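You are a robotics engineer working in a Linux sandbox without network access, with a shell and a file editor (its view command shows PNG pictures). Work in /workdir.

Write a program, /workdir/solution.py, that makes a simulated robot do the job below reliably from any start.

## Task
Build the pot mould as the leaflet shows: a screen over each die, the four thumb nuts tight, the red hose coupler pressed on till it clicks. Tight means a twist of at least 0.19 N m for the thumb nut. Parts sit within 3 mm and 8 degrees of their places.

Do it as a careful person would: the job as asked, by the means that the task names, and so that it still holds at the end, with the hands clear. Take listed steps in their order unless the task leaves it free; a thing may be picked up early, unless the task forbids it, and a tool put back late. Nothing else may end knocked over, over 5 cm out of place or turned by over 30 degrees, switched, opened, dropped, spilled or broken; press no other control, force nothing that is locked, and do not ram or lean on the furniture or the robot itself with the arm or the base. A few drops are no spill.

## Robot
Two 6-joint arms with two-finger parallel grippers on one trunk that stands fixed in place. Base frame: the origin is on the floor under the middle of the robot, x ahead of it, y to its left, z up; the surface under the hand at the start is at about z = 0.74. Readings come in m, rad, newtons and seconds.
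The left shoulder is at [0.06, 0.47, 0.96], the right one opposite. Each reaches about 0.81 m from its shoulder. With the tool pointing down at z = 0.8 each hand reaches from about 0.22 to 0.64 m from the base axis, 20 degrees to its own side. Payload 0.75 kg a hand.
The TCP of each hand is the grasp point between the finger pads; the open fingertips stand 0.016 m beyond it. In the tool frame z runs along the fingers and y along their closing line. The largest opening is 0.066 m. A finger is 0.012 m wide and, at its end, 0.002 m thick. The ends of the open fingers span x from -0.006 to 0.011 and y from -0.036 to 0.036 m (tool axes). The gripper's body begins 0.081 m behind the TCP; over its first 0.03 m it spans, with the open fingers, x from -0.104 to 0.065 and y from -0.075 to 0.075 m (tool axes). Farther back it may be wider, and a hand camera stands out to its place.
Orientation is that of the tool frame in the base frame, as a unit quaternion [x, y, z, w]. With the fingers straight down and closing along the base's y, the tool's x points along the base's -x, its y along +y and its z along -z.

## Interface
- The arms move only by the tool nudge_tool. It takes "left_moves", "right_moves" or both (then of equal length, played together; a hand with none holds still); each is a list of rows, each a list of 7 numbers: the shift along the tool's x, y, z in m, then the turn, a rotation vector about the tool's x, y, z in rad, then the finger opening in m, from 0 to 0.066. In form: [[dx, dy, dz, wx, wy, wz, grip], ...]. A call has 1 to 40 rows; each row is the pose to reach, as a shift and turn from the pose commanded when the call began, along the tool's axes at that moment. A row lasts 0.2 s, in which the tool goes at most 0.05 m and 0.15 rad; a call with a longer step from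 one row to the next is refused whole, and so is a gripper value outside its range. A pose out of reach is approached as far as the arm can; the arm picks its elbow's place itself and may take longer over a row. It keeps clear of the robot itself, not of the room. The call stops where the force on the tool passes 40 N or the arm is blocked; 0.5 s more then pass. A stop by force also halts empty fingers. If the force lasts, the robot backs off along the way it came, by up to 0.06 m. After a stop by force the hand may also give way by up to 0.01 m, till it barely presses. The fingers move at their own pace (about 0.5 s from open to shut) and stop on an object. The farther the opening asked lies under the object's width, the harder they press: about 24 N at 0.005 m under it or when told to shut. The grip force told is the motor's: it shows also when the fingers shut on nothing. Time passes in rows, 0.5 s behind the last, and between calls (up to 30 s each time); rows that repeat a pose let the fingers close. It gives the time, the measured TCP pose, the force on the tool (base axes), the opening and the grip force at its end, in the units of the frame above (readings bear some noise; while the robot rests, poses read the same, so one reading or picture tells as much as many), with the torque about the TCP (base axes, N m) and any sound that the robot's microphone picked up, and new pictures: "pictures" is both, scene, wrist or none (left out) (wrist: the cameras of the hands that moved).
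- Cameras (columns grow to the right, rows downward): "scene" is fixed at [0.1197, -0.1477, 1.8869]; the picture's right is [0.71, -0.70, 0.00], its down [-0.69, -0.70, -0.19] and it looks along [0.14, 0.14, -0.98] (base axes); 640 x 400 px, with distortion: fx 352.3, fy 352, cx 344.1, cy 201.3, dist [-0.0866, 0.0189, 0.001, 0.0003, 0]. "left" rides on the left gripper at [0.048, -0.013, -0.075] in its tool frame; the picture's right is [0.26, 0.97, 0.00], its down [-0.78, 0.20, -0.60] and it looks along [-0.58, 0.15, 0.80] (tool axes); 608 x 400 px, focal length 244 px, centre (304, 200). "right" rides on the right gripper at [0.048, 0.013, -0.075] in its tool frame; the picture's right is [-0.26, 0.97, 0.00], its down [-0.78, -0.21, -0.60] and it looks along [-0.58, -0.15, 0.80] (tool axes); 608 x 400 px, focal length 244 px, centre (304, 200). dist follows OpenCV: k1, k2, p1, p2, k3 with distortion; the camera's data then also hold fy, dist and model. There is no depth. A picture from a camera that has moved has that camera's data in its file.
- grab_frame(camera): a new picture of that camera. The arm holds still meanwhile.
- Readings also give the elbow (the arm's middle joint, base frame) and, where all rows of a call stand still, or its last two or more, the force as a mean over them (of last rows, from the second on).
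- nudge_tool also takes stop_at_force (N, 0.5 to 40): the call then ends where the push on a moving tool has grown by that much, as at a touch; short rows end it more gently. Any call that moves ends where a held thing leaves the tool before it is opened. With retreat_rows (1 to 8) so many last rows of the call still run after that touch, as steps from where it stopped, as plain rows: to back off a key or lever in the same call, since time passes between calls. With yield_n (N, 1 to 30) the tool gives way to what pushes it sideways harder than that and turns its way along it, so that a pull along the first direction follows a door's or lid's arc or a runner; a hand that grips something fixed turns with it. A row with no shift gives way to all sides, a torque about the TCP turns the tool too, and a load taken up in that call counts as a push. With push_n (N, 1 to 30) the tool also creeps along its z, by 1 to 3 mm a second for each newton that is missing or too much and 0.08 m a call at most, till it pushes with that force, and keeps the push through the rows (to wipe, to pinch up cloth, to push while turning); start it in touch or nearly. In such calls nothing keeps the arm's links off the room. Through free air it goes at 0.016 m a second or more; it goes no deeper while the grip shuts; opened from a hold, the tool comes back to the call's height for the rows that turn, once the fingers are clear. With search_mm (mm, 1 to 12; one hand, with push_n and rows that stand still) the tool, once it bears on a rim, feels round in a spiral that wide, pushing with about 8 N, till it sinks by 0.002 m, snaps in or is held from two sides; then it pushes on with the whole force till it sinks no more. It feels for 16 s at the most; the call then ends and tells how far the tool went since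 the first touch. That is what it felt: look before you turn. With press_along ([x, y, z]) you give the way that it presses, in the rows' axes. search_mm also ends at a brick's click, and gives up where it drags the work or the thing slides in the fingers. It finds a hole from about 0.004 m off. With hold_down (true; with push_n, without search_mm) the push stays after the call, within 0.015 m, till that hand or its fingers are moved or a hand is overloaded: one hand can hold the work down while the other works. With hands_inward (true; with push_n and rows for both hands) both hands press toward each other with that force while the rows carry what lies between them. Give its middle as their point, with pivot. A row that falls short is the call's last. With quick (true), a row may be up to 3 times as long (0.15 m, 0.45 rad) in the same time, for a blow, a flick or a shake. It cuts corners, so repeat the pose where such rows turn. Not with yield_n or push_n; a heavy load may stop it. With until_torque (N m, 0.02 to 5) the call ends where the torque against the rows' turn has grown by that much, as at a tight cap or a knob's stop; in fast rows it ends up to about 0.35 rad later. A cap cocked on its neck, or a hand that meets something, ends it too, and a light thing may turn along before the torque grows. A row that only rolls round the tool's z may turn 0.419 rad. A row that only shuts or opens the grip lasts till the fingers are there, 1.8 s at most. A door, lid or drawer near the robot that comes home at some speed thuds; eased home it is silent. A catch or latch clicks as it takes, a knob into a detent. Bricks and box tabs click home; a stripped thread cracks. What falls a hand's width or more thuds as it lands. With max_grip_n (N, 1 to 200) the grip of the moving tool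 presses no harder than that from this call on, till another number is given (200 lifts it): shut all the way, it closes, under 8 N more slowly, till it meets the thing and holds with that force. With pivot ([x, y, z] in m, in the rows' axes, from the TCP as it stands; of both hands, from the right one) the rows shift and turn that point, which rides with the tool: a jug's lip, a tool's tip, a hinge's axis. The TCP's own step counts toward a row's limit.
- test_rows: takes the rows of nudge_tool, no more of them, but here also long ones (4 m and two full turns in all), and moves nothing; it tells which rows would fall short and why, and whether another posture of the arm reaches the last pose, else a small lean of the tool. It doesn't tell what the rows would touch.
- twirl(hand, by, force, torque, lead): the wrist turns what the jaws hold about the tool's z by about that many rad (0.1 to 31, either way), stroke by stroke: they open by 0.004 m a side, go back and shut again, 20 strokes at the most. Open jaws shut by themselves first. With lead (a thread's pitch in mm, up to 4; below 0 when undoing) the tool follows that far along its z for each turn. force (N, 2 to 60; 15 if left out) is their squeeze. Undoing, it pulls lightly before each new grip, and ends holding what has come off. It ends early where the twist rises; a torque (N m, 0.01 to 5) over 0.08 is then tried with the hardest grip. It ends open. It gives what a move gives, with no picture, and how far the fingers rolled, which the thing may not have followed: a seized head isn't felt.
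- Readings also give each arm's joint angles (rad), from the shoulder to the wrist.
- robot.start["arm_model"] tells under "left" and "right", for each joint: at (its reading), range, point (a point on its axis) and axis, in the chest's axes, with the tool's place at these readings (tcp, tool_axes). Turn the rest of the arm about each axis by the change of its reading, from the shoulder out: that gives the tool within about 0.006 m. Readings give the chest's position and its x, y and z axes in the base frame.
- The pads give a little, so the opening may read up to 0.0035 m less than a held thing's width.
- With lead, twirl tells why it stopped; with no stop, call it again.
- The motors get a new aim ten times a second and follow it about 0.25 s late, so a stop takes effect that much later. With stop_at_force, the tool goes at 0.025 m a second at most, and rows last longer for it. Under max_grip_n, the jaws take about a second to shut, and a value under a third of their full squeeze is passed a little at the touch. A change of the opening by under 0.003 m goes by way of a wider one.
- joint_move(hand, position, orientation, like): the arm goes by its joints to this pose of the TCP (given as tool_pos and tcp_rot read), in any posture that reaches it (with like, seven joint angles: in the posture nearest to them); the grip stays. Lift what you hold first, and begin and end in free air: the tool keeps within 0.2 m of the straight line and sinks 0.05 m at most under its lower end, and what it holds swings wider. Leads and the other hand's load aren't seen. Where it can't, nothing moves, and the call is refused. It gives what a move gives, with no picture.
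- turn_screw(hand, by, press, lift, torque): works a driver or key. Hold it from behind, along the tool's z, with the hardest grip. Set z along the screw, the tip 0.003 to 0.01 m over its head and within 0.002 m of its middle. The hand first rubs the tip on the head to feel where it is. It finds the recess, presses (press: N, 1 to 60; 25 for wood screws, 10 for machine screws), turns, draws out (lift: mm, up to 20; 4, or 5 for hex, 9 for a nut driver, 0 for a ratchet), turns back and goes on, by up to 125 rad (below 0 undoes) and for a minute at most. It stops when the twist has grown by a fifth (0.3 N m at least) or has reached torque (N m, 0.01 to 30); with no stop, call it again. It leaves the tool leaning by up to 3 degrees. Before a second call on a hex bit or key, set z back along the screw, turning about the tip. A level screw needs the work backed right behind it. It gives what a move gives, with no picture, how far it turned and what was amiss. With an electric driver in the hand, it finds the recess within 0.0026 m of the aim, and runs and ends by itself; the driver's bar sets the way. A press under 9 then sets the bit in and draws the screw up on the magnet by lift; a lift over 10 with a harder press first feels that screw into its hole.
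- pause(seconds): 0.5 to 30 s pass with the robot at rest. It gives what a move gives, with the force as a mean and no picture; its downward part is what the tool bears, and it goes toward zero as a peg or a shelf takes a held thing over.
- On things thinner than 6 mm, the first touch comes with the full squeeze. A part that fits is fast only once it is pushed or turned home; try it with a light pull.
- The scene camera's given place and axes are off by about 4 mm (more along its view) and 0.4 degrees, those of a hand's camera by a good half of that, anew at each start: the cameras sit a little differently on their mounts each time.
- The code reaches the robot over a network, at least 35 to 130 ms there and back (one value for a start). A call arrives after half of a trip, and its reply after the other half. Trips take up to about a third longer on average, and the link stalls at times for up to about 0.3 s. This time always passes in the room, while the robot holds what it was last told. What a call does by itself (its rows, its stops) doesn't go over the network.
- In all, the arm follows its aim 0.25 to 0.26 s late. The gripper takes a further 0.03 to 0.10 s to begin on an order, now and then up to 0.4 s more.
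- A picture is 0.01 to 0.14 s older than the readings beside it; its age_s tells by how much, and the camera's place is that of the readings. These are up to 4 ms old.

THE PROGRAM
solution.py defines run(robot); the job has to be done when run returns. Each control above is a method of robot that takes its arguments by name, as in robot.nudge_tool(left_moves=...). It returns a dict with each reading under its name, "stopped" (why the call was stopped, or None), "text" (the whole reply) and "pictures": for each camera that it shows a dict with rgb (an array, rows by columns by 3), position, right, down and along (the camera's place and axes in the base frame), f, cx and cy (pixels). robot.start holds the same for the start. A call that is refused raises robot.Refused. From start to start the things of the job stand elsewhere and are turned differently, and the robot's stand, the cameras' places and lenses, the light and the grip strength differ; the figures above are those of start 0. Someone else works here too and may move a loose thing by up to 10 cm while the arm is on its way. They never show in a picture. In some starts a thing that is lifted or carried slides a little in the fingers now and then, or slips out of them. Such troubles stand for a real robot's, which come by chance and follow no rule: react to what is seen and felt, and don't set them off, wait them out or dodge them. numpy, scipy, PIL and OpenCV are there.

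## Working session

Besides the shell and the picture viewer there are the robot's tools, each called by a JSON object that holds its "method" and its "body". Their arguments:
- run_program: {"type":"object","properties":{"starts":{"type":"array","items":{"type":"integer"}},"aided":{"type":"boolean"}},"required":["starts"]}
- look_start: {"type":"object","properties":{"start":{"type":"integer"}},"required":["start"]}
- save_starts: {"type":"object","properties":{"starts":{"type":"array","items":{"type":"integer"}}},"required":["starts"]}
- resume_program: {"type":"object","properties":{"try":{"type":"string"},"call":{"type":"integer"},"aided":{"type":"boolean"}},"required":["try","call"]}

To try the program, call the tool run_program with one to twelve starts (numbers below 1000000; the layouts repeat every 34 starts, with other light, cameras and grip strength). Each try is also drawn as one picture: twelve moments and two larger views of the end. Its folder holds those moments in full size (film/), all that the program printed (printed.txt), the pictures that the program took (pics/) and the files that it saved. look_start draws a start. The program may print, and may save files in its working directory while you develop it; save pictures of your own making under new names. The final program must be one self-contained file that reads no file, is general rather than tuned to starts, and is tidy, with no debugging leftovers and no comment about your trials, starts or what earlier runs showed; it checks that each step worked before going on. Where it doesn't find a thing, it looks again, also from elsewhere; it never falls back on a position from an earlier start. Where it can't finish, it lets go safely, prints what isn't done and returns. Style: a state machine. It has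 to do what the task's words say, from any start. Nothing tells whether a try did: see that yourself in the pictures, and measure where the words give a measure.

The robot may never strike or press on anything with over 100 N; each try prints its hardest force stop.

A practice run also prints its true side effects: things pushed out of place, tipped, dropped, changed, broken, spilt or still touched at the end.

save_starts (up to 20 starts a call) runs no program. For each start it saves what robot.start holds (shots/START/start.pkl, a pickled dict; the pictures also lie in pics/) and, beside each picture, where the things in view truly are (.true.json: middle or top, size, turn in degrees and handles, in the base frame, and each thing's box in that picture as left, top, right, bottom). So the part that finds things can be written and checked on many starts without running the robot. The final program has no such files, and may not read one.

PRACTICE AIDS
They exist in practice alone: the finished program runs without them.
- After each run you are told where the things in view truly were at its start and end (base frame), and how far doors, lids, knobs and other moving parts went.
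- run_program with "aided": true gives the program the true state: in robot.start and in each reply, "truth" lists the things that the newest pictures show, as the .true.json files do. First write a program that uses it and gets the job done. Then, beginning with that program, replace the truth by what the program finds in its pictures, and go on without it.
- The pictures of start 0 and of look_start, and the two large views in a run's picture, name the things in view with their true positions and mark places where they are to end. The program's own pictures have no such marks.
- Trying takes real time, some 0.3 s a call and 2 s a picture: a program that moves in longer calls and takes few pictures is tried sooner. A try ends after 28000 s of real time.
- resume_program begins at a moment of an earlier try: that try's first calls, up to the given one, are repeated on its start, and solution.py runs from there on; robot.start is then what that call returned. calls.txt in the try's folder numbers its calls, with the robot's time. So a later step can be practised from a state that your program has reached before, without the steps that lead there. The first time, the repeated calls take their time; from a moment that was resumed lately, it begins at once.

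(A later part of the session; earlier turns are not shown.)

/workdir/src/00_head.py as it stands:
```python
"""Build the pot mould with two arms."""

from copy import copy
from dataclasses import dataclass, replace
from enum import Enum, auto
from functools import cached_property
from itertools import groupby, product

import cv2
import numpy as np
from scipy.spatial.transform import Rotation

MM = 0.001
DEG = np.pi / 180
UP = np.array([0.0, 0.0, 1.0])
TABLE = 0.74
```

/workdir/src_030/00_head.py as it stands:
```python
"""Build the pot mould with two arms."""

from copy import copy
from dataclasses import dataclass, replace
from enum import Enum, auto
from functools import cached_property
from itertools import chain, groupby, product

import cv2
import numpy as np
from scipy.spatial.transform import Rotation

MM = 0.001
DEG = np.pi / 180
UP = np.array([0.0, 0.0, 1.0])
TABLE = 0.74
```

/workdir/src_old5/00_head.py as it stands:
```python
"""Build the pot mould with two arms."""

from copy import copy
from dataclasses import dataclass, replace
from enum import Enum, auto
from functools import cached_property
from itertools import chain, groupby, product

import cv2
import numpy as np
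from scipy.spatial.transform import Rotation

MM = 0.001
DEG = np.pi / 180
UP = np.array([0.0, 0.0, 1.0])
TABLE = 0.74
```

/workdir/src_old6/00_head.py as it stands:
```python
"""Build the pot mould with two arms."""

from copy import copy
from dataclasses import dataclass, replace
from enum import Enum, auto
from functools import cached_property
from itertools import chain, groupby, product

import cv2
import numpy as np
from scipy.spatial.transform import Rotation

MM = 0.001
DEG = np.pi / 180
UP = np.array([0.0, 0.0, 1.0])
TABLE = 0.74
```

{"method": "run_program", "body": {"starts": [244,245,246,247,249,250,252,255,258,259,261,263], "aided": true}}

```text
start 244: the program ran to its end; ended at 2153 s after 1449 calls; force stops 0; side effects: none; picture: runs/040_start244/film.png
truly, at the start (base frame, m): round die middle [0.326, -0.083, 0.757], turned 118.0 degrees; round screen middle [0.651, -0.442, 0.758], turned -71.0 degrees; round die middle [0.548, 0.123, 0.757], turned -9.0 degrees; round screen middle [0.421, -0.44, 0.758], turned 72.0 degrees; round die middle [0.343, 0.055, 0.757], turned -32.0 degrees; round screen middle [0.347, -0.519, 0.758], turned -170.0 degrees; round-hole clamp bar middle [0.66, 0.343, 0.745], turned 105.0 degrees; square die middle [0.396, 0.404, 0.757], turned -29.0 degrees; square screen middle [0.633, -0.269, 0.758], turned 158.0 degrees; square die middle [0.533, 0.22, 0.757], turned -165.0 degrees; square screen middle [0.45, -0.584, 0.758], turned -17.0 degrees; square die middle [0.453, 0.306, 0.757], turned 140.0 degrees; square screen middle [0.437, -0.355, 0.758], turned 78.0 degrees; square-hole clamp bar middle [0.519, -0.395, 0.745], turned 88.0 degrees; thumb nut middle [0.389, 0.234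, 0.754], turned 148.0 degrees; thumb nut middle [0.619, 0.011, 0.754], turned 133.0 degrees
truly, at the end (base frame, m): round screen middle [0.527, -0.01, 0.79], turned -10.0 degrees; round screen middle [0.527, -0.071, 0.79], turned 162.0 degrees; round screen middle [0.527, -0.129, 0.79], turned 144.0 degrees; round-hole clamp bar middle [0.526, -0.07, 0.779], turned 90.0 degrees; square screen middle [0.462, -0.01, 0.79], turned -90.0 degrees; square screen middle [0.463, -0.13, 0.79], turned 0.0 degrees; square screen middle [0.463, -0.071, 0.79], turned 90.0 degrees; square-hole clamp bar middle [0.462, -0.07, 0.779], turned 90.0 degrees; thumb nut middle [0.463, 0.046, 0.798], turned 147.0 degrees; thumb nut middle [0.527, 0.046, 0.798], turned 50.0 degrees; thumb nut middle [0.527, -0.186, 0.798], turned 84.0 degrees; thumb nut middle [0.463, -0.186, 0.798], turned -52.0 degrees; hose coupler middle [0.589, -0.07, 0.787], turned 144.0 degrees
The mould is built.

start 245: the program ran to its end; ended at 2026 s after 1335 calls; force stops 0; side effects: none; picture: runs/040_start245/film.png
truly, at the start (base frame, m): round die middle [0.52, 0.206, 0.757], turned 89.0 degrees; round screen middle [0.506, -0.282, 0.758], turned 124.0 degrees; round die middle [0.499, 0.273, 0.757], turned -91.0 degrees; round screen middle [0.41, -0.332, 0.758], turned -120.0 degrees; round die middle [0.321, 0.299, 0.757], turned 112.0 degrees; round screen middle [0.279, -0.553, 0.758], turned -126.0 degrees; round-hole clamp bar middle [0.504, 0.433, 0.745], turned 27.0 degrees; square die middle [0.605, -0.013, 0.757], turned 54.0 degrees; square screen middle [0.285, -0.45, 0.758], turned 128.0 degrees; square die middle [0.337, 0.453, 0.757], turned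 -166.0 degrees; square screen middle [0.3, -0.253, 0.758], turned -60.0 degrees; square die middle [0.301, 0.382, 0.757], turned -145.0 degrees; square screen middle [0.39, -0.489, 0.758], turned 169.0 degrees; square-hole clamp bar middle [0.601, -0.396, 0.745], turned 5.0 degrees; thumb nut middle [0.393, 0.213, 0.754], turned -138.0 degrees; thumb nut middle [0.348, 0.148, 0.754], turned -61.0 degrees
truly, at the end (base frame, m): round screen middle [0.477, -0.019, 0.79], turned 139.0 degrees; round screen middle [0.477, 0.04, 0.79], turned -148.0 degrees; round screen middle [0.478, -0.08, 0.79], turned -150.0 degrees; round-hole clamp bar middle [0.476, -0.02, 0.779], turned -90.0 degrees; square screen middle [0.413, -0.079, 0.79], turned 90.0 degrees; square screen middle [0.412, 0.04, 0.79], turned -90.0 degrees; square screen middle [0.413, -0.02, 0.79], turned -90.0 degrees; square-hole clamp bar middle [0.412, -0.019, 0.779], turned 90.0 degrees; thumb nut middle [0.413, -0.136, 0.798], turned -122.0 degrees; thumb nut middle [0.413, 0.096, 0.798], turned -156.0 degrees; thumb nut middle [0.477, -0.136, 0.798], turned -51.0 degrees; thumb nut middle [0.477, 0.096, 0.798], turned 71.0 degrees; hose coupler middle [0.539, -0.02, 0.787], turned 128.0 degrees
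The mould is built.

start 246: the program ran to its end; ended at 564 s after 366 calls; force stops 0; side effects: none; picture: runs/040_start246/film.png
truly, at the start (base frame, m): round die middle [0.361, 0.224, 0.757], turned -70.0 degrees; round screen middle [0.409, -0.408, 0.758], turned 179.0 degrees; round die middle [0.446, 0.396, 0.757], turned -153.0 degrees; round screen middle [0.561, -0.587, 0.758], turned -100.0 degrees; round die middle [0.333, 0.31, 0.757], turned -175.0 degrees; round screen middle [0.609, -0.339, 0.758], turned 91.0 degrees; round-hole clamp bar middle [0.645, 0.238, 0.745], turned 114.0 degrees; square die middle [0.609, 0.044, 0.757], turned 142.0 degrees; square screen middle [0.335, -0.261, 0.758], turned 123.0 degrees; square die middle [0.471, 0.28, 0.757], turned -38.0 degrees; square screen middle [0.321, -0.418, 0.758], turned -152.0 degrees; square die middle [0.428, 0.205, 0.757], turned 117.0 degrees; square screen middle [0.441, -0.56, 0.758], turned -99.0 degrees; square-hole clamp bar middle [0.535, -0.395, 0.745], turned -90.0 degrees; thumb nut middle [0.595, -0.121, 0.754], turned 113.0 degrees; thumb nut middle [0.381, -0.114, 0.754], turned -31.0 degrees
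truly, at the end (base frame, m): round die middle [0.527, -0.07, 0.789], turned -26.0 degrees; round screen middle [0.409, -0.408, 0.758], turned 179.0 degrees; round die middle [0.527, -0.01, 0.789], turned 117.0 degrees; round screen middle [0.561, -0.587, 0.758], turned -100.0 degrees; round die middle [0.527, -0.13, 0.789], turned 124.0 degrees; round screen middle [0.609, -0.339, 0.758], turned 91.0 degrees; round-hole clamp bar middle [0.645, 0.238, 0.745], turned 114.0 degrees; square die middle [0.658, -0.02, 0.757], turned 150.0 degrees; square screen middle [0.335, -0.261, 0.758], turned 123.0 degrees; square die middle [0.463, -0.07, 0.789], turned 180.0 degrees; square screen middle [0.321, -0.418, 0.758], turned -152.0 degrees; square die middle [0.463, -0.01, 0.789], turned -1.0 degrees; square screen middle [0.441, -0.56, 0.758], turned -99.0 degrees; square-hole clamp bar middle [0.535, -0.395, 0.745], turned -90.0 degrees; thumb nut middle [0.38, 0.004, 0.754], turned 113.0 degrees; thumb nut middle [0.381, -0.114, 0.754], turned -31.0 degrees
grasp, square die: it is not as it seemed from above
make_room, square die: no hand gets at it
make_room, square die: no hand gets at it
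make_room, square die: no hand gets at it
make_room, square die: no hand gets at it
make_room, square die: no hand gets at it
make_room, square die: no hand gets at it
make_room, square die: no hand gets at it
make_room, square die: no hand gets at it
Not done: square die, round screen, round screen, round screen, square screen, square screen, square screen, round-hole bar, square-hole bar, thumb nut, thumb nut, thumb nut, thumb nut, hose coupler

start 247: the program ran to its end; ended at 2025 s after 1344 calls; force stops 0; side effects: none; picture: runs/040_start247/film.png
truly, at the start (base frame, m): round die middle [0.498, 0.498, 0.757], turned -20.0 degrees; round screen middle [0.612, -0.247, 0.758], turned 99.0 degrees; round die middle [0.463, 0.245, 0.757], turned -20.0 degrees; round screen middle [0.343, -0.071, 0.758], turned -163.0 degrees; round die middle [0.327, 0.302, 0.757], turned 138.0 degrees; round screen middle [0.444, -0.454, 0.758], turned 93.0 degrees; round-hole clamp bar middle [0.622, 0.362, 0.745], turned 70.0 degrees; square die middle [0.384, 0.184, 0.757], turned 37.0 degrees; square screen middle [0.352, -0.51, 0.758], turned 171.0 degrees; square die middle [0.44, 0.389, 0.757], turned 115.0 degrees; square screen middle [0.688, -0.285, 0.758], turned 12.0 degrees; square die middle [0.337, 0.021, 0.757], turned 7.0 degrees; square screen middle [0.408, -0.18, 0.758], turned 142.0 degrees; square-hole clamp bar middle [0.535, -0.345, 0.745], turned -90.0 degrees; thumb nut middle [0.699, 0.159, 0.754], turned -29.0 degrees; thumb nut middle [0.317, -0.247, 0.754], turned -126.0 degrees
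truly, at the end (base frame, m): round screen middle [0.527, 0.041, 0.79], turned 98.0 degrees; round screen middle [0.527, -0.021, 0.79], turned 168.0 degrees; round screen middle [0.527, -0.08, 0.79], turned -163.0 degrees; round-hole clamp bar middle [0.527, -0.02, 0.779], turned -90.0 degrees; square screen middle [0.463, 0.04, 0.79], turned 180.0 degrees; square screen middle [0.464, -0.02, 0.79], turned 90.0 degrees; square screen middle [0.463, -0.08, 0.79], turned -180.0 degrees; square-hole clamp bar middle [0.464, -0.02, 0.779], turned -90.0 degrees; thumb nut middle [0.463, 0.096, 0.798], turned -33.0 degrees; thumb nut middle [0.463, -0.136, 0.798], turned 172.0 degrees; thumb nut middle [0.527, 0.096, 0.798], turned -47.0 degrees; thumb nut middle [0.527, -0.136, 0.798], turned -38.0 degrees; hose coupler middle [0.589, -0.02, 0.787], turned 109.0 degrees
The mould is built.

start 249: the program ran to its end; ended at 2207 s after 1453 calls; force stops 0; side effects: none; picture: runs/040_start249/film.png
truly, at the start (base frame, m): round die middle [0.624, 0.103, 0.757], turned 57.0 degrees; round screen middle [0.493, -0.342, 0.758], turned -89.0 degrees; round die middle [0.329, -0.035, 0.757], turned 129.0 degrees; round screen middle [0.375, -0.348, 0.758], turned 173.0 degrees; round die middle [0.435, 0.513, 0.757], turned 150.0 degrees; round screen middle [0.341, -0.167, 0.758], turned 95.0 degrees; round-hole clamp bar middle [0.619, 0.384, 0.745], turned -47.0 degrees; square die middle [0.431, 0.25, 0.757], turned 116.0 degrees; square screen middle [0.49, -0.229, 0.758], turned -175.0 degrees; square die middle [0.371, 0.131, 0.757], turned 175.0 degrees; square screen middle [0.317, -0.467, 0.758], turned -100.0 degrees;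 square die middle [0.572, 0.185, 0.757], turned -26.0 degrees; square screen middle [0.409, -0.5, 0.758], turned 59.0 degrees; square-hole clamp bar middle [0.594, -0.351, 0.745], turned 79.0 degrees; thumb nut middle [0.312, 0.117, 0.754], turned -41.0 degrees; thumb nut middle [0.381, 0.039, 0.754], turned -39.0 degrees
truly, at the end (base frame, m): round screen middle [0.526, -0.02, 0.79], turned -13.0 degrees; round screen middle [0.527, -0.081, 0.79], turned -96.0 degrees; round screen middle [0.527, 0.039, 0.79], turned 69.0 degrees; round-hole clamp bar middle [0.526, -0.02, 0.779], turned -90.0 degrees; square screen middle [0.463, -0.02, 0.79], turned -90.0 degrees; square screen middle [0.463, -0.081, 0.79], turned 0.0 degrees; square screen middle [0.463, 0.04, 0.79], turned 91.0 degrees; square-hole clamp bar middle [0.462, -0.02, 0.779], turned 90.0 degrees; thumb nut middle [0.463, -0.136, 0.798], turned 12.0 degrees; thumb nut middle [0.527, -0.136, 0.798], turned -9.0 degrees; thumb nut middle [0.527, 0.096, 0.798], turned -113.0 degrees; thumb nut middle [0.463, 0.096, 0.798], turned -113.0 degrees; hose coupler middle [0.589, -0.02, 0.787], turned -73.0 degrees
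The mould is built.

start 250: the program ran to its end; ended at 2296 s after 1449 calls; force stops 0; side effects: none; picture: runs/040_start250/film.png
truly, at the start (base frame, m): round die middle [0.368, 0.129, 0.757], turned -51.0 degrees; round screen middle [0.632, -0.183, 0.758], turned 146.0 degrees; round die middle [0.307, 0.214, 0.757], turned 44.0 degrees; round screen middle [0.412, -0.341, 0.758], turned -95.0 degrees; round die middle [0.428, 0.277, 0.757], turned 75.0 degrees; round screen middle [0.334, -0.506, 0.758], turned 144.0 degrees; round-hole clamp bar middle [0.612, 0.411, 0.745], turned 43.0 degrees; square die middle [0.332, 0.471, 0.757], turned -16.0 degrees; square screen middle [0.387, 0.022, 0.758], turned 108.0 degrees; square die middle [0.439, 0.394, 0.757], turned -56.0 degrees; square screen middle [0.333, -0.412, 0.758], turned -112.0 degrees; square die middle [0.46, 0.179, 0.757], turned -14.0 degrees; square screen middle [0.641, -0.307, 0.758], turned 83.0 degrees; square-hole clamp bar middle [0.535, -0.345, 0.745], turned -90.0 degrees; thumb nut middle [0.387, 0.191, 0.754], turned 31.0 degrees; thumb nut middle [0.337, 0.402, 0.754], turned 70.0 degrees
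truly, at the end (base frame, m): round screen middle [0.528, -0.02, 0.79], turned 165.0 degrees; round screen middle [0.527, 0.04, 0.79], turned -125.0 degrees; round screen middle [0.528, -0.08, 0.79], turned 129.0 degrees; round-hole clamp bar middle [0.527, -0.021, 0.779], turned -90.0 degrees; square screen middle [0.464, 0.041, 0.79], turned -180.0 degrees; square screen middle [0.463, -0.079, 0.79], turned -90.0 degrees; square screen middle [0.463, -0.02, 0.79], turned -180.0 degrees; square-hole clamp bar middle [0.464, -0.02, 0.779], turned -90.0 degrees; thumb nut middle [0.527, 0.096, 0.798], turned 5.0 degrees; thumb nut middle [0.463, -0.136, 0.798], turned -5.0 degrees; thumb nut middle [0.463, 0.096, 0.798], turned 123.0 degrees; thumb nut middle [0.527, -0.136, 0.798], turned -102.0 degrees; hose coupler middle [0.589, -0.02, 0.787], turned -101.0 degrees
The mould is built.

start 252: the program ran to its end; ended at 2051 s after 1378 calls; force stops 0; side effects: none; picture: runs/040_start252/film.png
truly, at the start (base frame, m): round die middle [0.346, -0.054, 0.757], turned 178.0 degrees; round screen middle [0.324, -0.352, 0.758], turned -127.0 degrees; round die middle [0.303, 0.102, 0.757], turned 111.0 degrees; round screen middle [0.662, -0.282, 0.758], turned 144.0 degrees; round die middle [0.358, 0.311, 0.757], turned -115.0 degrees; round screen middle [0.634, -0.369, 0.758], turned -132.0 degrees; round-hole clamp bar middle [0.611, 0.345, 0.745], turned -83.0 degrees; square die middle [0.42, 0.52, 0.757], turned 159.0 degrees; square screen middle [0.378, 0.059, 0.758], turned -173.0 degrees; square die middle [0.618, 0.155, 0.757], turned 159.0 degrees; square screen middle [0.626, -0.098, 0.758], turned -64.0 degrees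; square die middle [0.395, 0.177, 0.757], turned 155.0 degrees; square screen middle [0.32, -0.216, 0.758], turned 17.0 degrees; square-hole clamp bar middle [0.535, -0.345, 0.745], turned -90.0 degrees; thumb nut middle [0.388, -0.005, 0.754], turned 92.0 degrees; thumb nut middle [0.317, 0.229, 0.754], turned -99.0 degrees
truly, at the end (base frame, m): round screen middle [0.526, -0.08, 0.79], turned -171.0 degrees; round screen middle [0.527, -0.02, 0.79], turned 173.0 degrees; round screen middle [0.526, 0.04, 0.79], turned -117.0 degrees; round-hole clamp bar middle [0.526, -0.019, 0.779], turned -90.0 degrees; square screen middle [0.462, -0.079, 0.79], turned -180.0 degrees; square screen middle [0.463, 0.039, 0.79], turned 0.0 degrees; square screen middle [0.462, -0.02, 0.79], turned 0.0 degrees; square-hole clamp bar middle [0.462, -0.02, 0.779], turned -90.0 degrees; thumb nut middle [0.527, 0.096, 0.798], turned 58.0 degrees; thumb nut middle [0.463, 0.096, 0.798], turned -66.0 degrees; thumb nut middle [0.527, -0.136, 0.798], turned 97.0 degrees; thumb nut middle [0.463, -0.136, 0.798], turned 54.0 degrees; hose coupler middle [0.589, -0.02, 0.787], turned -36.0 degrees
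The mould is built.

start 255: the program ran to its end; ended at 2083 s after 1399 calls; force stops 0; side effects: none; picture: runs/040_start255/film.png
truly, at the start (base frame, m): round die middle [0.671, 0.3, 0.757], turned -121.0 degrees; round screen middle [0.326, 0.035, 0.758], turned -3.0 degrees; round die middle [0.384, 0.505, 0.757], turned -148.0 degrees; round screen middle [0.442, -0.37, 0.758], turned -82.0 degrees; round die middle [0.443, 0.311, 0.757], turned -54.0 degrees; round screen middle [0.619, -0.208, 0.758], turned 171.0 degrees; round-hole clamp bar middle [0.525, 0.433, 0.745], turned -92.0 degrees; square die middle [0.364, 0.385, 0.757], turned -122.0 degrees; square screen middle [0.386, -0.086, 0.758], turned -122.0 degrees; square die middle [0.338, 0.258, 0.757], turned 9.0 degrees; square screen middle [0.322, -0.217, 0.758], turned 110.0 degrees; square die middle [0.626, 0.412, 0.757], turned -64.0 degrees; square screen middle [0.451, -0.198, 0.758], turned 98.0 degrees; square-hole clamp bar middle [0.535, -0.282, 0.745], turned -86.0 degrees; thumb nut middle [0.346, 0.127, 0.754], turned -178.0 degrees; thumb nut middle [0.395, 0.239, 0.754], turned -162.0 degrees
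truly, at the end (base frame, m): round screen middle [0.527, 0.02, 0.79], turned -33.0 degrees; round screen middle [0.527, 0.141, 0.79], turned -82.0 degrees; round screen middle [0.528, 0.08, 0.79], turned -116.0 degrees; round-hole clamp bar middle [0.527, 0.081, 0.779], turned -90.0 degrees; square screen middle [0.463, 0.02, 0.79], turned -180.0 degrees; square screen middle [0.463, 0.14, 0.79], turned 90.0 degrees; square screen middle [0.464, 0.079, 0.79], turned 90.0 degrees; square-hole clamp bar middle [0.464, 0.08, 0.779], turned -90.0 degrees; thumb nut middle [0.463, -0.036, 0.798], turned 135.0 degrees; thumb nut middle [0.527, 0.196, 0.798], turned -75.0 degrees; thumb nut middle [0.463, 0.196, 0.798], turned -85.0 degrees; thumb nut middle [0.527, -0.036, 0.798], turned -111.0 degrees; hose coupler middle [0.589, 0.08, 0.787], turned 158.0 degrees
grasp, round screen: it is not as it seemed from above
The mould is built.

start 258: the program ran to its end; ended at 2412 s after 1604 calls; force stops 0; side effects: none; picture: runs/040_start258/film.png
truly, at the start (base frame, m): round die middle [0.365, 0.397, 0.757], turned 152.0 degrees; round screen middle [0.474, -0.346, 0.758], turned 38.0 degrees; round die middle [0.382, 0.305, 0.757], turned -19.0 degrees; round screen middle [0.412, -0.061, 0.758], turned 116.0 degrees; round die middle [0.496, 0.304, 0.757], turned -79.0 degrees; round screen middle [0.494, -0.166, 0.758], turned -6.0 degrees; round-hole clamp bar middle [0.568, 0.382, 0.745], turned -87.0 degrees; square die middle [0.701, 0.104, 0.757], turned 104.0 degrees; square screen middle [0.385, -0.29, 0.758], turned -140.0 degrees; square die middle [0.454, 0.505, 0.757], turned -55.0 degrees; square screen middle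 [0.481, -0.246, 0.758], turned 122.0 degrees; square die middle [0.398, 0.077, 0.757], turned -38.0 degrees; square screen middle [0.446, -0.429, 0.758], turned 23.0 degrees; square-hole clamp bar middle [0.652, -0.276, 0.745], turned 44.0 degrees; thumb nut middle [0.494, 0.366, 0.754], turned 28.0 degrees; thumb nut middle [0.644, 0.259, 0.754], turned -51.0 degrees
truly, at the end (base frame, m): round screen middle [0.577, 0.089, 0.79], turned 160.0 degrees; round screen middle [0.577, 0.03, 0.79], turned 101.0 degrees; round screen middle [0.577, -0.03, 0.79], turned 53.0 degrees; round-hole clamp bar middle [0.578, 0.03, 0.779], turned -90.0 degrees; square screen middle [0.513, -0.03, 0.79], turned -91.0 degrees; square screen middle [0.513, 0.03, 0.79], turned -90.0 degrees; square screen middle [0.513, 0.09, 0.79], turned 90.0 degrees; square-hole clamp bar middle [0.514, 0.03, 0.779], turned 90.0 degrees; thumb nut middle [0.513, 0.146, 0.798], turned 93.0 degrees; thumb nut middle [0.577, 0.146, 0.798], turned -42.0 degrees; thumb nut middle [0.577, -0.086, 0.798], turned -56.0 degrees; thumb nut middle [0.513, -0.086, 0.797], turned -163.0 degrees; hose coupler middle [0.639, 0.03, 0.787], turned 0.0 degrees
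carry, square die: it has slipped in the fingers or out of them
carry, square screen: the right arm fell short: stopped in row 11 (right hand): the held thing left the tool; the commanded pose is now the measured one
The mould is built.

start 259: the program ran to its end; ended at 2321 s after 1446 calls; force stops 0; side effects: none; picture: runs/040_start259/film.png
truly, at the start (base frame, m): round die middle [0.342, 0.082, 0.757], turned -28.0 degrees; round screen middle [0.399, -0.245, 0.758], turned -138.0 degrees; round die middle [0.393, 0.255, 0.757], turned 155.0 degrees; round screen middle [0.608, -0.428, 0.758], turned 102.0 degrees; round die middle [0.348, 0.36, 0.757], turned 36.0 degrees; round screen middle [0.468, -0.439, 0.758], turned -97.0 degrees; round-hole clamp bar middle [0.602, 0.431, 0.745], turned 83.0 degrees; square die middle [0.529, 0.245, 0.757], turned -82.0 degrees; square screen middle [0.308, -0.264, 0.758], turned 73.0 degrees; square die middle [0.539, 0.174, 0.757], turned 153.0 degrees; square screen middle [0.454, -0.351, 0.758], turned -137.0 degrees; square die middle [0.471, 0.38, 0.757], turned -98.0 degrees; square screen middle [0.366, -0.403, 0.758], turned 27.0 degrees; square-hole clamp bar middle [0.642, -0.307, 0.745], turned 180.0 degrees; thumb nut middle [0.597, 0.226, 0.754], turned -116.0 degrees; thumb nut middle [0.547, -0.177, 0.754], turned 89.0 degrees
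truly, at the end (base frame, m): round screen middle [0.527, -0.081, 0.79], turned 132.0 degrees; round screen middle [0.526, -0.02, 0.79], turned 162.0 degrees; round screen middle [0.527, 0.04, 0.79], turned -112.0 degrees; round-hole clamp bar middle [0.526, -0.02, 0.779], turned -90.0 degrees; square screen middle [0.463, 0.04, 0.79], turned 180.0 degrees; square screen middle [0.463, -0.02, 0.79], turned 0.0 degrees; square screen middle [0.463, -0.08, 0.79], turned 90.0 degrees; square-hole clamp bar middle [0.462, -0.021, 0.779], turned -90.0 degrees; thumb nut middle [0.463, 0.096, 0.798], turned 179.0 degrees; thumb nut middle [0.527, -0.136, 0.798], turned 69.0 degrees; thumb nut middle [0.527, 0.096, 0.798], turned -158.0 degrees; thumb nut middle [0.463, -0.136, 0.798], turned -98.0 degrees; hose coupler middle [0.589, -0.02, 0.787], turned 24.0 degrees
carry, round die: the left arm fell short: stopped in row 9 (left hand): the held thing left the tool; the commanded pose is now the measured one
grasp, square die: the left arm fell short: stopped in row 7 (left hand): the held thing left the tool; the commanded pose is now the measured one
grasp, round-hole bar: it is not as it seemed from above
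grasp, round-hole bar: the left arm fell short: stopped in row 7 (left hand): the held thing left the tool; the commanded pose is now the measured one
The mould is built.

start 261: the program ran to its end; ended at 2401 s after 1638 calls; force stops 0; side effects: none; picture: runs/040_start261/film.png
truly, at the start (base frame, m): round die middle [0.439, 0.165, 0.757], turned -69.0 degrees; round screen middle [0.463, -0.258, 0.758], turned 62.0 degrees; round die middle [0.745, 0.232, 0.757], turned 50.0 degrees; round screen middle [0.561, -0.566, 0.758], turned -75.0 degrees; round die middle [0.432, 0.324, 0.757], turned -2.0 degrees; round screen middle [0.668, -0.453, 0.758], turned 56.0 degrees; round-hole clamp bar middle [0.533, 0.455, 0.745], turned 169.0 degrees; square die middle [0.445, 0.232, 0.757], turned 47.0 degrees; square screen middle [0.391, -0.337, 0.758], turned 99.0 degrees; square die middle [0.397, 0.007, 0.757], turned 105.0 degrees; square screen middle [0.482, -0.378, 0.758], turned -131.0 degrees; square die middle [0.549, 0.138, 0.757], turned 52.0 degrees; square screen middle [0.37, -0.225, 0.758], turned 35.0 degrees; square-hole clamp bar middle [0.586, -0.39, 0.745], turned -91.0 degrees; thumb nut middle [0.403, -0.063, 0.754], turned 178.0 degrees; thumb nut middle [0.556, 0.257, 0.754], turned 159.0 degrees
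truly, at the end (base frame, m): round screen middle [0.577, -0.13, 0.79], turned 34.0 degrees; round screen middle [0.577, -0.07, 0.79], turned 15.0 degrees; round screen middle [0.577, -0.01, 0.79], turned 53.0 degrees; round-hole clamp bar middle [0.576, -0.07, 0.779], turned 90.0 degrees; square screen middle [0.513, -0.07, 0.79], turned 90.0 degrees; square screen middle [0.513, -0.13, 0.79], turned -90.0 degrees; square screen middle [0.513, -0.01, 0.79], turned 1.0 degrees; square-hole clamp bar middle [0.512, -0.07, 0.779], turned -90.0 degrees; thumb nut middle [0.577, 0.046, 0.798], turned 74.0 degrees; thumb nut middle [0.513, -0.186, 0.798], turned -121.0 degrees; thumb nut middle [0.577, -0.186, 0.798], turned -150.0 degrees; thumb nut middle [0.513, 0.046, 0.798], turned -54.0 degrees; hose coupler middle [0.639, -0.07, 0.787], turned 145.0 degrees
grasp, round die: it is not as it seemed from above
grasp, round die: the left arm fell short: stopped in row 7 (left hand): the held thing left the tool; the commanded pose is now the measured one
The mould is built.

start 263: the program ran to its end; ended at 1973 s after 1281 calls; force stops 0; side effects: none; picture: runs/040_start263/film.png
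truly, at the start (base frame, m): round die middle [0.289, 0.242, 0.757], turned -159.0 degrees; round screen middle [0.442, -0.258, 0.758], turned -93.0 degrees; round die middle [0.304, 0.337, 0.757], turned 162.0 degrees; round screen middle [0.51, -0.335, 0.758], turned -109.0 degrees; round die middle [0.316, 0.07, 0.757], turned 157.0 degrees; round screen middle [0.39, -0.364, 0.758], turned 172.0 degrees; round-hole clamp bar middle [0.446, 0.3, 0.745], turned -95.0 degrees; square die middle [0.535, 0.285, 0.757], turned -16.0 degrees; square screen middle [0.515, -0.215, 0.758], turned -94.0 degrees; square die middle [0.536, 0.179, 0.757], turned -69.0 degrees; square screen middle [0.334, -0.285, 0.758], turned 9.0 degrees; square die middle [0.315, -0.127, 0.757], turned -74.0 degrees; square screen middle [0.305, -0.447, 0.758], turned 144.0 degrees; square-hole clamp bar middle [0.665, -0.361, 0.745], turned 86.0 degrees; thumb nut middle [0.632, 0.034, 0.754], turned 9.0 degrees; thumb nut middle [0.288, -0.016, 0.754], turned -136.0 degrees
truly, at the end (base frame, m): round screen middle [0.478, 0.041, 0.79], turned -17.0 degrees; round screen middle [0.478, -0.02, 0.79], turned -109.0 degrees; round screen middle [0.477, -0.08, 0.79], turned -66.0 degrees; round-hole clamp bar middle [0.477, -0.02, 0.779], turned -90.0 degrees; square screen middle [0.412, -0.02, 0.79], turned 0.0 degrees; square screen middle [0.412, 0.039, 0.79], turned 1.0 degrees; square screen middle [0.412, -0.08, 0.79], turned -90.0 degrees; square-hole clamp bar middle [0.412, -0.02, 0.779], turned -90.0 degrees; thumb nut middle [0.413, -0.136, 0.798], turned -45.0 degrees; thumb nut middle [0.477, 0.096, 0.798], turned -92.0 degrees; thumb nut middle [0.413, 0.096, 0.798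], turned -107.0 degrees; thumb nut middle [0.477, -0.136, 0.798], turned -49.0 degrees; hose coupler middle [0.539, -0.02, 0.787], turned -162.0 degrees
grasp, round die: it is not as it seemed from above
grasp, square screen: the right arm fell short: stopped in row 7 (right hand): the held thing left the tool; the commanded pose is now the measured one
The mould is built.
```

```bash
cd /workdir; grep -n -B14 -A40 "not as it seemed" runs/040_start246/log.txt | grep -v settle | cut -c1-200 | head -60; cat dev/pics.py; ls runs/040_start246/job*
```

```text
306-[301 446s]   look v0301_l merit 0.79 shake 0.2mm 0.13deg
307-[301 446s] VERIFY
308-[301 446s]   sits square die (-0.2 -0.2 0.1 y0.0 l0.3) 0.94/1.00 [('square die', [0.463, -0.07, 0.789], 180.0, 0, [0.772, 0.806])]
309-[301 446s] CHOOSE
310-[301 446s] LOCATE
311-[306 458s]   seek square die ['r0 0.00', 's0 0.91'] [-0.55  0.14 -0.  ] 
312-[306 458s]   look v0306_l merit 0.75 shake 0.2mm 0.07deg
313-[306 458s] GRASP
314-[306 458s]   plan square die (614.2 44.0 740.0 y52.0 l0.0) left cost 4.3 tilt 33 [ 0.  0. 22.] to (-114.6 29.6 0.0 y0.1 l0.0) [-0.65  1.15  0.71 -0.01  0.73  0.  ]
316-[310 466s]   seek square die ['r0 0.00', 's0 0.14'] [-13.38 -15.52   0.  ] 
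317-[310 466s] FORGET square die [0.61 0.04 0.76]
318-[310 466s] sighted square die (662.5 -19.9 740.0 y59.6 l0.0) 0.70
319-[310 466s]   look v0310_l merit 0.69 shake 0.2mm 0.22deg
320:[310 466s] TROUBLE it is not as it seemed from above
321-[310 466s] RECOVER
322-[312 469s] CHOOSE
323-[312 469s] RECHECK
324-[316 475s]   seek square die ['r0 0.00', 's0 0.86'] [-0.39  0.58 -0.  ] 
325-[316 475s]   look v0316_l merit 0.74 shake 0.2mm 0.03deg
326-[316 475s] MAKE_ROOM
327-[316 475s] FORGET square die [ 0.66 -0.02  0.76]
328-[316 475s] TROUBLE no hand gets at it
329-[316 475s] RECOVER
330-[317 478s] CHOOSE
331-[317 478s] SEARCH
332-[320 481s] sighted square die (662.4 -19.9 740.0 y58.6 l0.0) 0.80
333-[320 481s]   look v0320_l merit 0.78 shake 0.1mm 0.04deg
334-[320 481s]   sits square die (195.1 109.9 -32.0 y59.6 l0.0) 0.80/1.00 [('square die', [0.658, -0.02, 0.757], 150.0, 0, [0.74, 0.774])]
335-[320 481s] CHOOSE
336-[320 481s] RECHECK
337-[323 487s]   seek square die ['r0 0.00', 's0 0.88'] [-0.02  0.19 -0.  ] 
338-[323 487s]   look v0323_l merit 0.74 shake 0.2mm 0.04deg
339-[323 487s] MAKE_ROOM
340-[323 487s] FORGET square die [ 0.66 -0.02  0.76]
341-[323 487s] TROUBLE no hand gets at it
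342-[323 487s] RECOVER
343-[324 490s] CHOOSE
344-[324 490s] SEARCH
345-[327 493s] sighted square die (662.3 -19.9 740.0 y58.9 l0.0) 0.80
346-[327 493s]   look v0327_l merit 0.78 shake 0.1mm 0.09deg
347-[327 493s]   sits square die (195.0 109.7 -32.0 y59.6 l0.0) 0.79/1.00 [('square die', [0.658, -0.02, 0.757], 150.0, 0, [0.74, 0.774])]
348-[327 493s] CHOOSE
349-[327 493s] RECHECK
350-[330 499s]   seek square die ['r0 0.00', 's0 0.87'] [-0.19  0.83 -0.  ] 
351-[330 499s]   look v0330_l merit 0.74 shake 0.1mm 0.09deg
352-[330 499s] MAKE_ROOM
353-[330 499s] FORGET square die [ 0.66 -0.02  0.76]
354-[330 499s] TROUBLE no hand gets at it
355-[330 499s] RECOVER
356-[331 502s] CHOOSE
357-[331 502s] SEARCH
358-[334 505s] sighted square die (662.2 -19.6 740.0 y59.2 l0.0) 0.80
359-[334 505s]   look v0334_l merit 0.78 shake 0.1mm 0.09deg
360-[334 505s]   sits square die (194.9 110.0 -32.0 y59.8 l0.0) 0.80/1.00 [('square die', [0.658, -0.02, 0.757], 150.0, 0, [0.74, 0.774])]
import sys,glob,os
d=f'/workdir/runs/{sys.argv[1]}_start{sys.argv[2]}/'
calls=[(int(l.split()[0]),l.split()[1]) for l in open(d+'calls.txt') if 'grab_frame' in l]
P=sorted([p for p in glob.glob(d+'pics/*.png') if '/000_' not in p],key=lambda p:int(os.path.basename(p).split('_')[0]))
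for (c,t),p in zip(calls,P):
    if int(sys.argv[3])<=c<=int(sys.argv[4]): print(*((c,t) if len(sys.argv)>5 else ()),p)
runs/040_start246/job0042.pkl
runs/040_start246/job0059.pkl
runs/040_start246/job0080.pkl
runs/040_start246/job0095.pkl
runs/040_start246/job0119.pkl
runs/040_start246/job0132.pkl
runs/040_start246/job0151.pkl
runs/040_start246/job0167.pkl
runs/040_start246/job0192.pkl
runs/040_start246/job0206.pkl
runs/040_start246/job0228.pkl
runs/040_start246/job0242.pkl
runs/040_start246/job0267.pkl
runs/040_start246/job0279.pkl
runs/040_start246/job0301.pkl
runs/040_start246/job0310.pkl
runs/040_start246/job0312.pkl
runs/040_start246/job0316.pkl
runs/040_start246/job0317.pkl
runs/040_start246/job0320.pkl
runs/040_start246/job0323.pkl
runs/040_start246/job0324.pkl
runs/040_start246/job0327.pkl
runs/040_start246/job0330.pkl
runs/040_start246/job0331.pkl
runs/040_start246/job0334.pkl
runs/040_start246/job0337.pkl
runs/040_start246/job0338.pkl
runs/040_start246/job0341.pkl
runs/040_start246/job0344.pkl
runs/040_start246/job0345.pkl
runs/040_start246/job0348.pkl
runs/040_start246/job0351.pkl
runs/040_start246/job0352.pkl
runs/040_start246/job0355.pkl
runs/040_start246/job0358.pkl
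runs/040_start246/job0359.pkl
runs/040_start246/job0362.pkl
```

View /workdir/runs/040_start246/film.png

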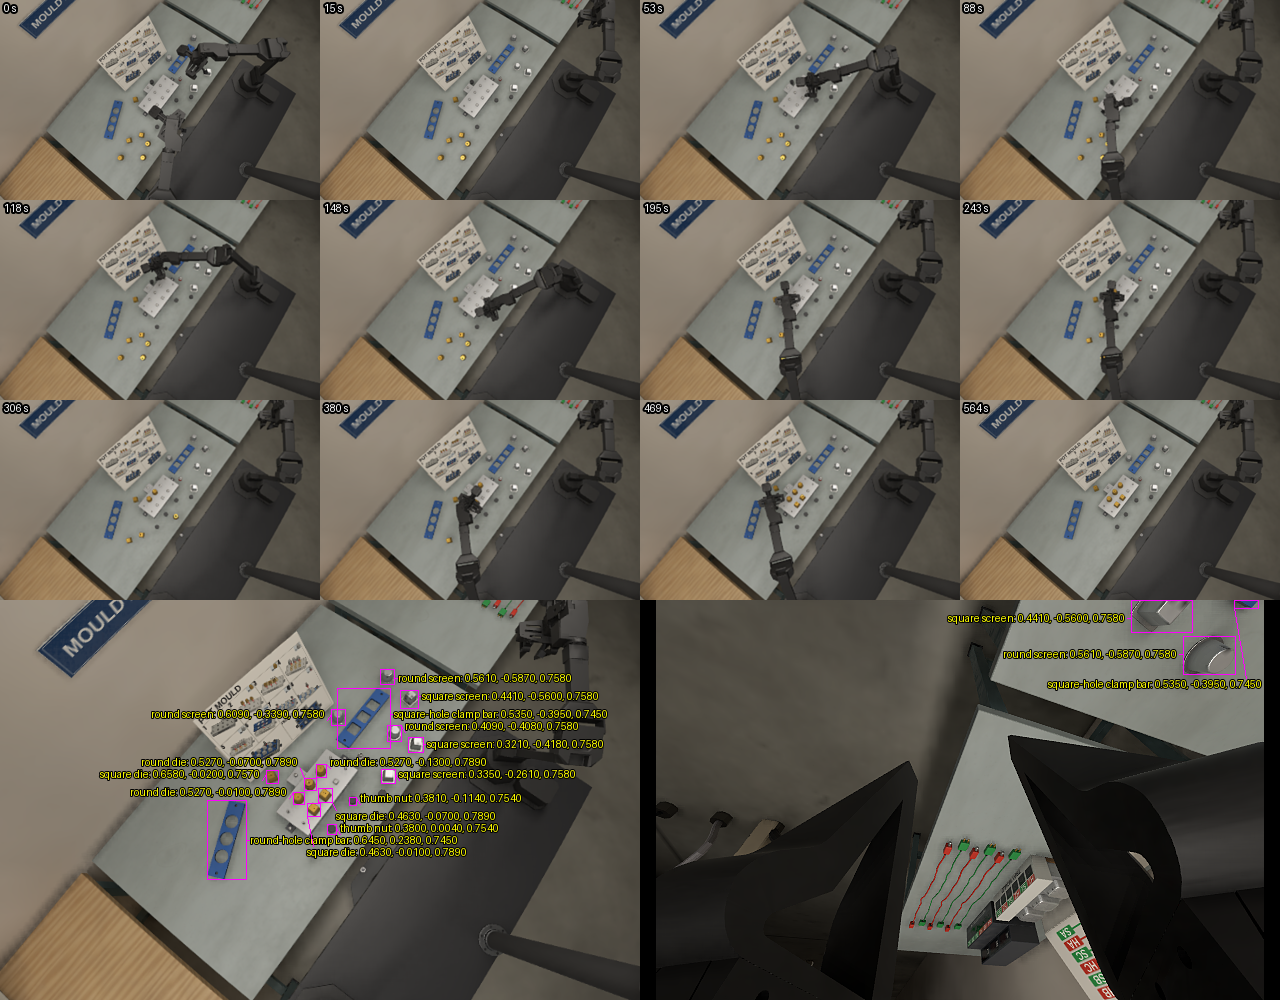

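```bash
cd /workdir && wc -l src/*.py && cat dev/replay.py
```

```text
    18 src/00_head.py
   185 src/10_geom.py
   148 src/20_parts.py
   326 src/30_picture.py
   243 src/40_arm.py
   505 src/50_world.py
   394 src/60_plan.py
   638 src/90_job.py
  2457 total
"""replay.py RUN START: helpers to restore a job and replay looks on saved pictures"""
import pickle,sys,time,glob,os,json,re
from PIL import Image
os.chdir('/workdir/tmp')
for f in ['../src/00_head.py','../dev/debug.py']+sorted(glob.glob('../src/[1-9]*.py')):exec(open(f).read())
_LOG=sys.stdout;Thing.lead=0.;Thing.strayed=False;Thing.unseen=0;World.misgrasps=[];Arm.hold=Arm.drift=0
class Replay:
    Refused=KeyError
    def __init__(s,run,start,call):
        s.d=d=f'../runs/{run}_start{start}/'
        calls=[int(l.split()[0]) for l in open(d+'calls.txt') if 'grab_frame' in l]
        s.pics=dict(zip(calls,sorted([p for p in glob.glob(d+'pics/*.png') if '/000_' not in p],key=lambda p:int(os.path.basename(p).split('_')[0]))))
        cp=[p for p in sorted(glob.glob(d+'job*.pkl')) if int(p[-8:-4])<=call][-1]
        s.job=restore(s,cp);s.w=w=s.job.world
        if w.leaflet is not None and w.leaflet[2,3]>.5: w.leaflet=inverse(w.plate.frame)@w.leaflet
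        for a in s.w.arms:a.wait=lambda:None
    def grab_frame(s,camera):
        p=s.pics[s.call];D=json.load(open(p[:-3]+'json'));D['rgb']=np.array(Image.open(p).convert('RGB'));return {'pictures':{camera:D}}
    def at(s,call):
        s.call=call;_T['calls']=call
        f=glob.glob(s.d+'v%04d_*.pkl'%call)[0];V=pickle.load(open(f,'rb'));_T['truth']=V[4]
        if f[-5]=='s':return s.w.scene
        a=s.w.arms[f[-5]=='r'];a.errors[-6:]=0;a.joints=a.solve(V[0]@inverse(a.mount));a.opening=V[2];return a
    def looks(s,a=0,b=9999):
        return [c for c in sorted(int(os.path.basename(p)[1:5]) for p in glob.glob(s.d+'v*.pkl')) if a<=c<=b]
```

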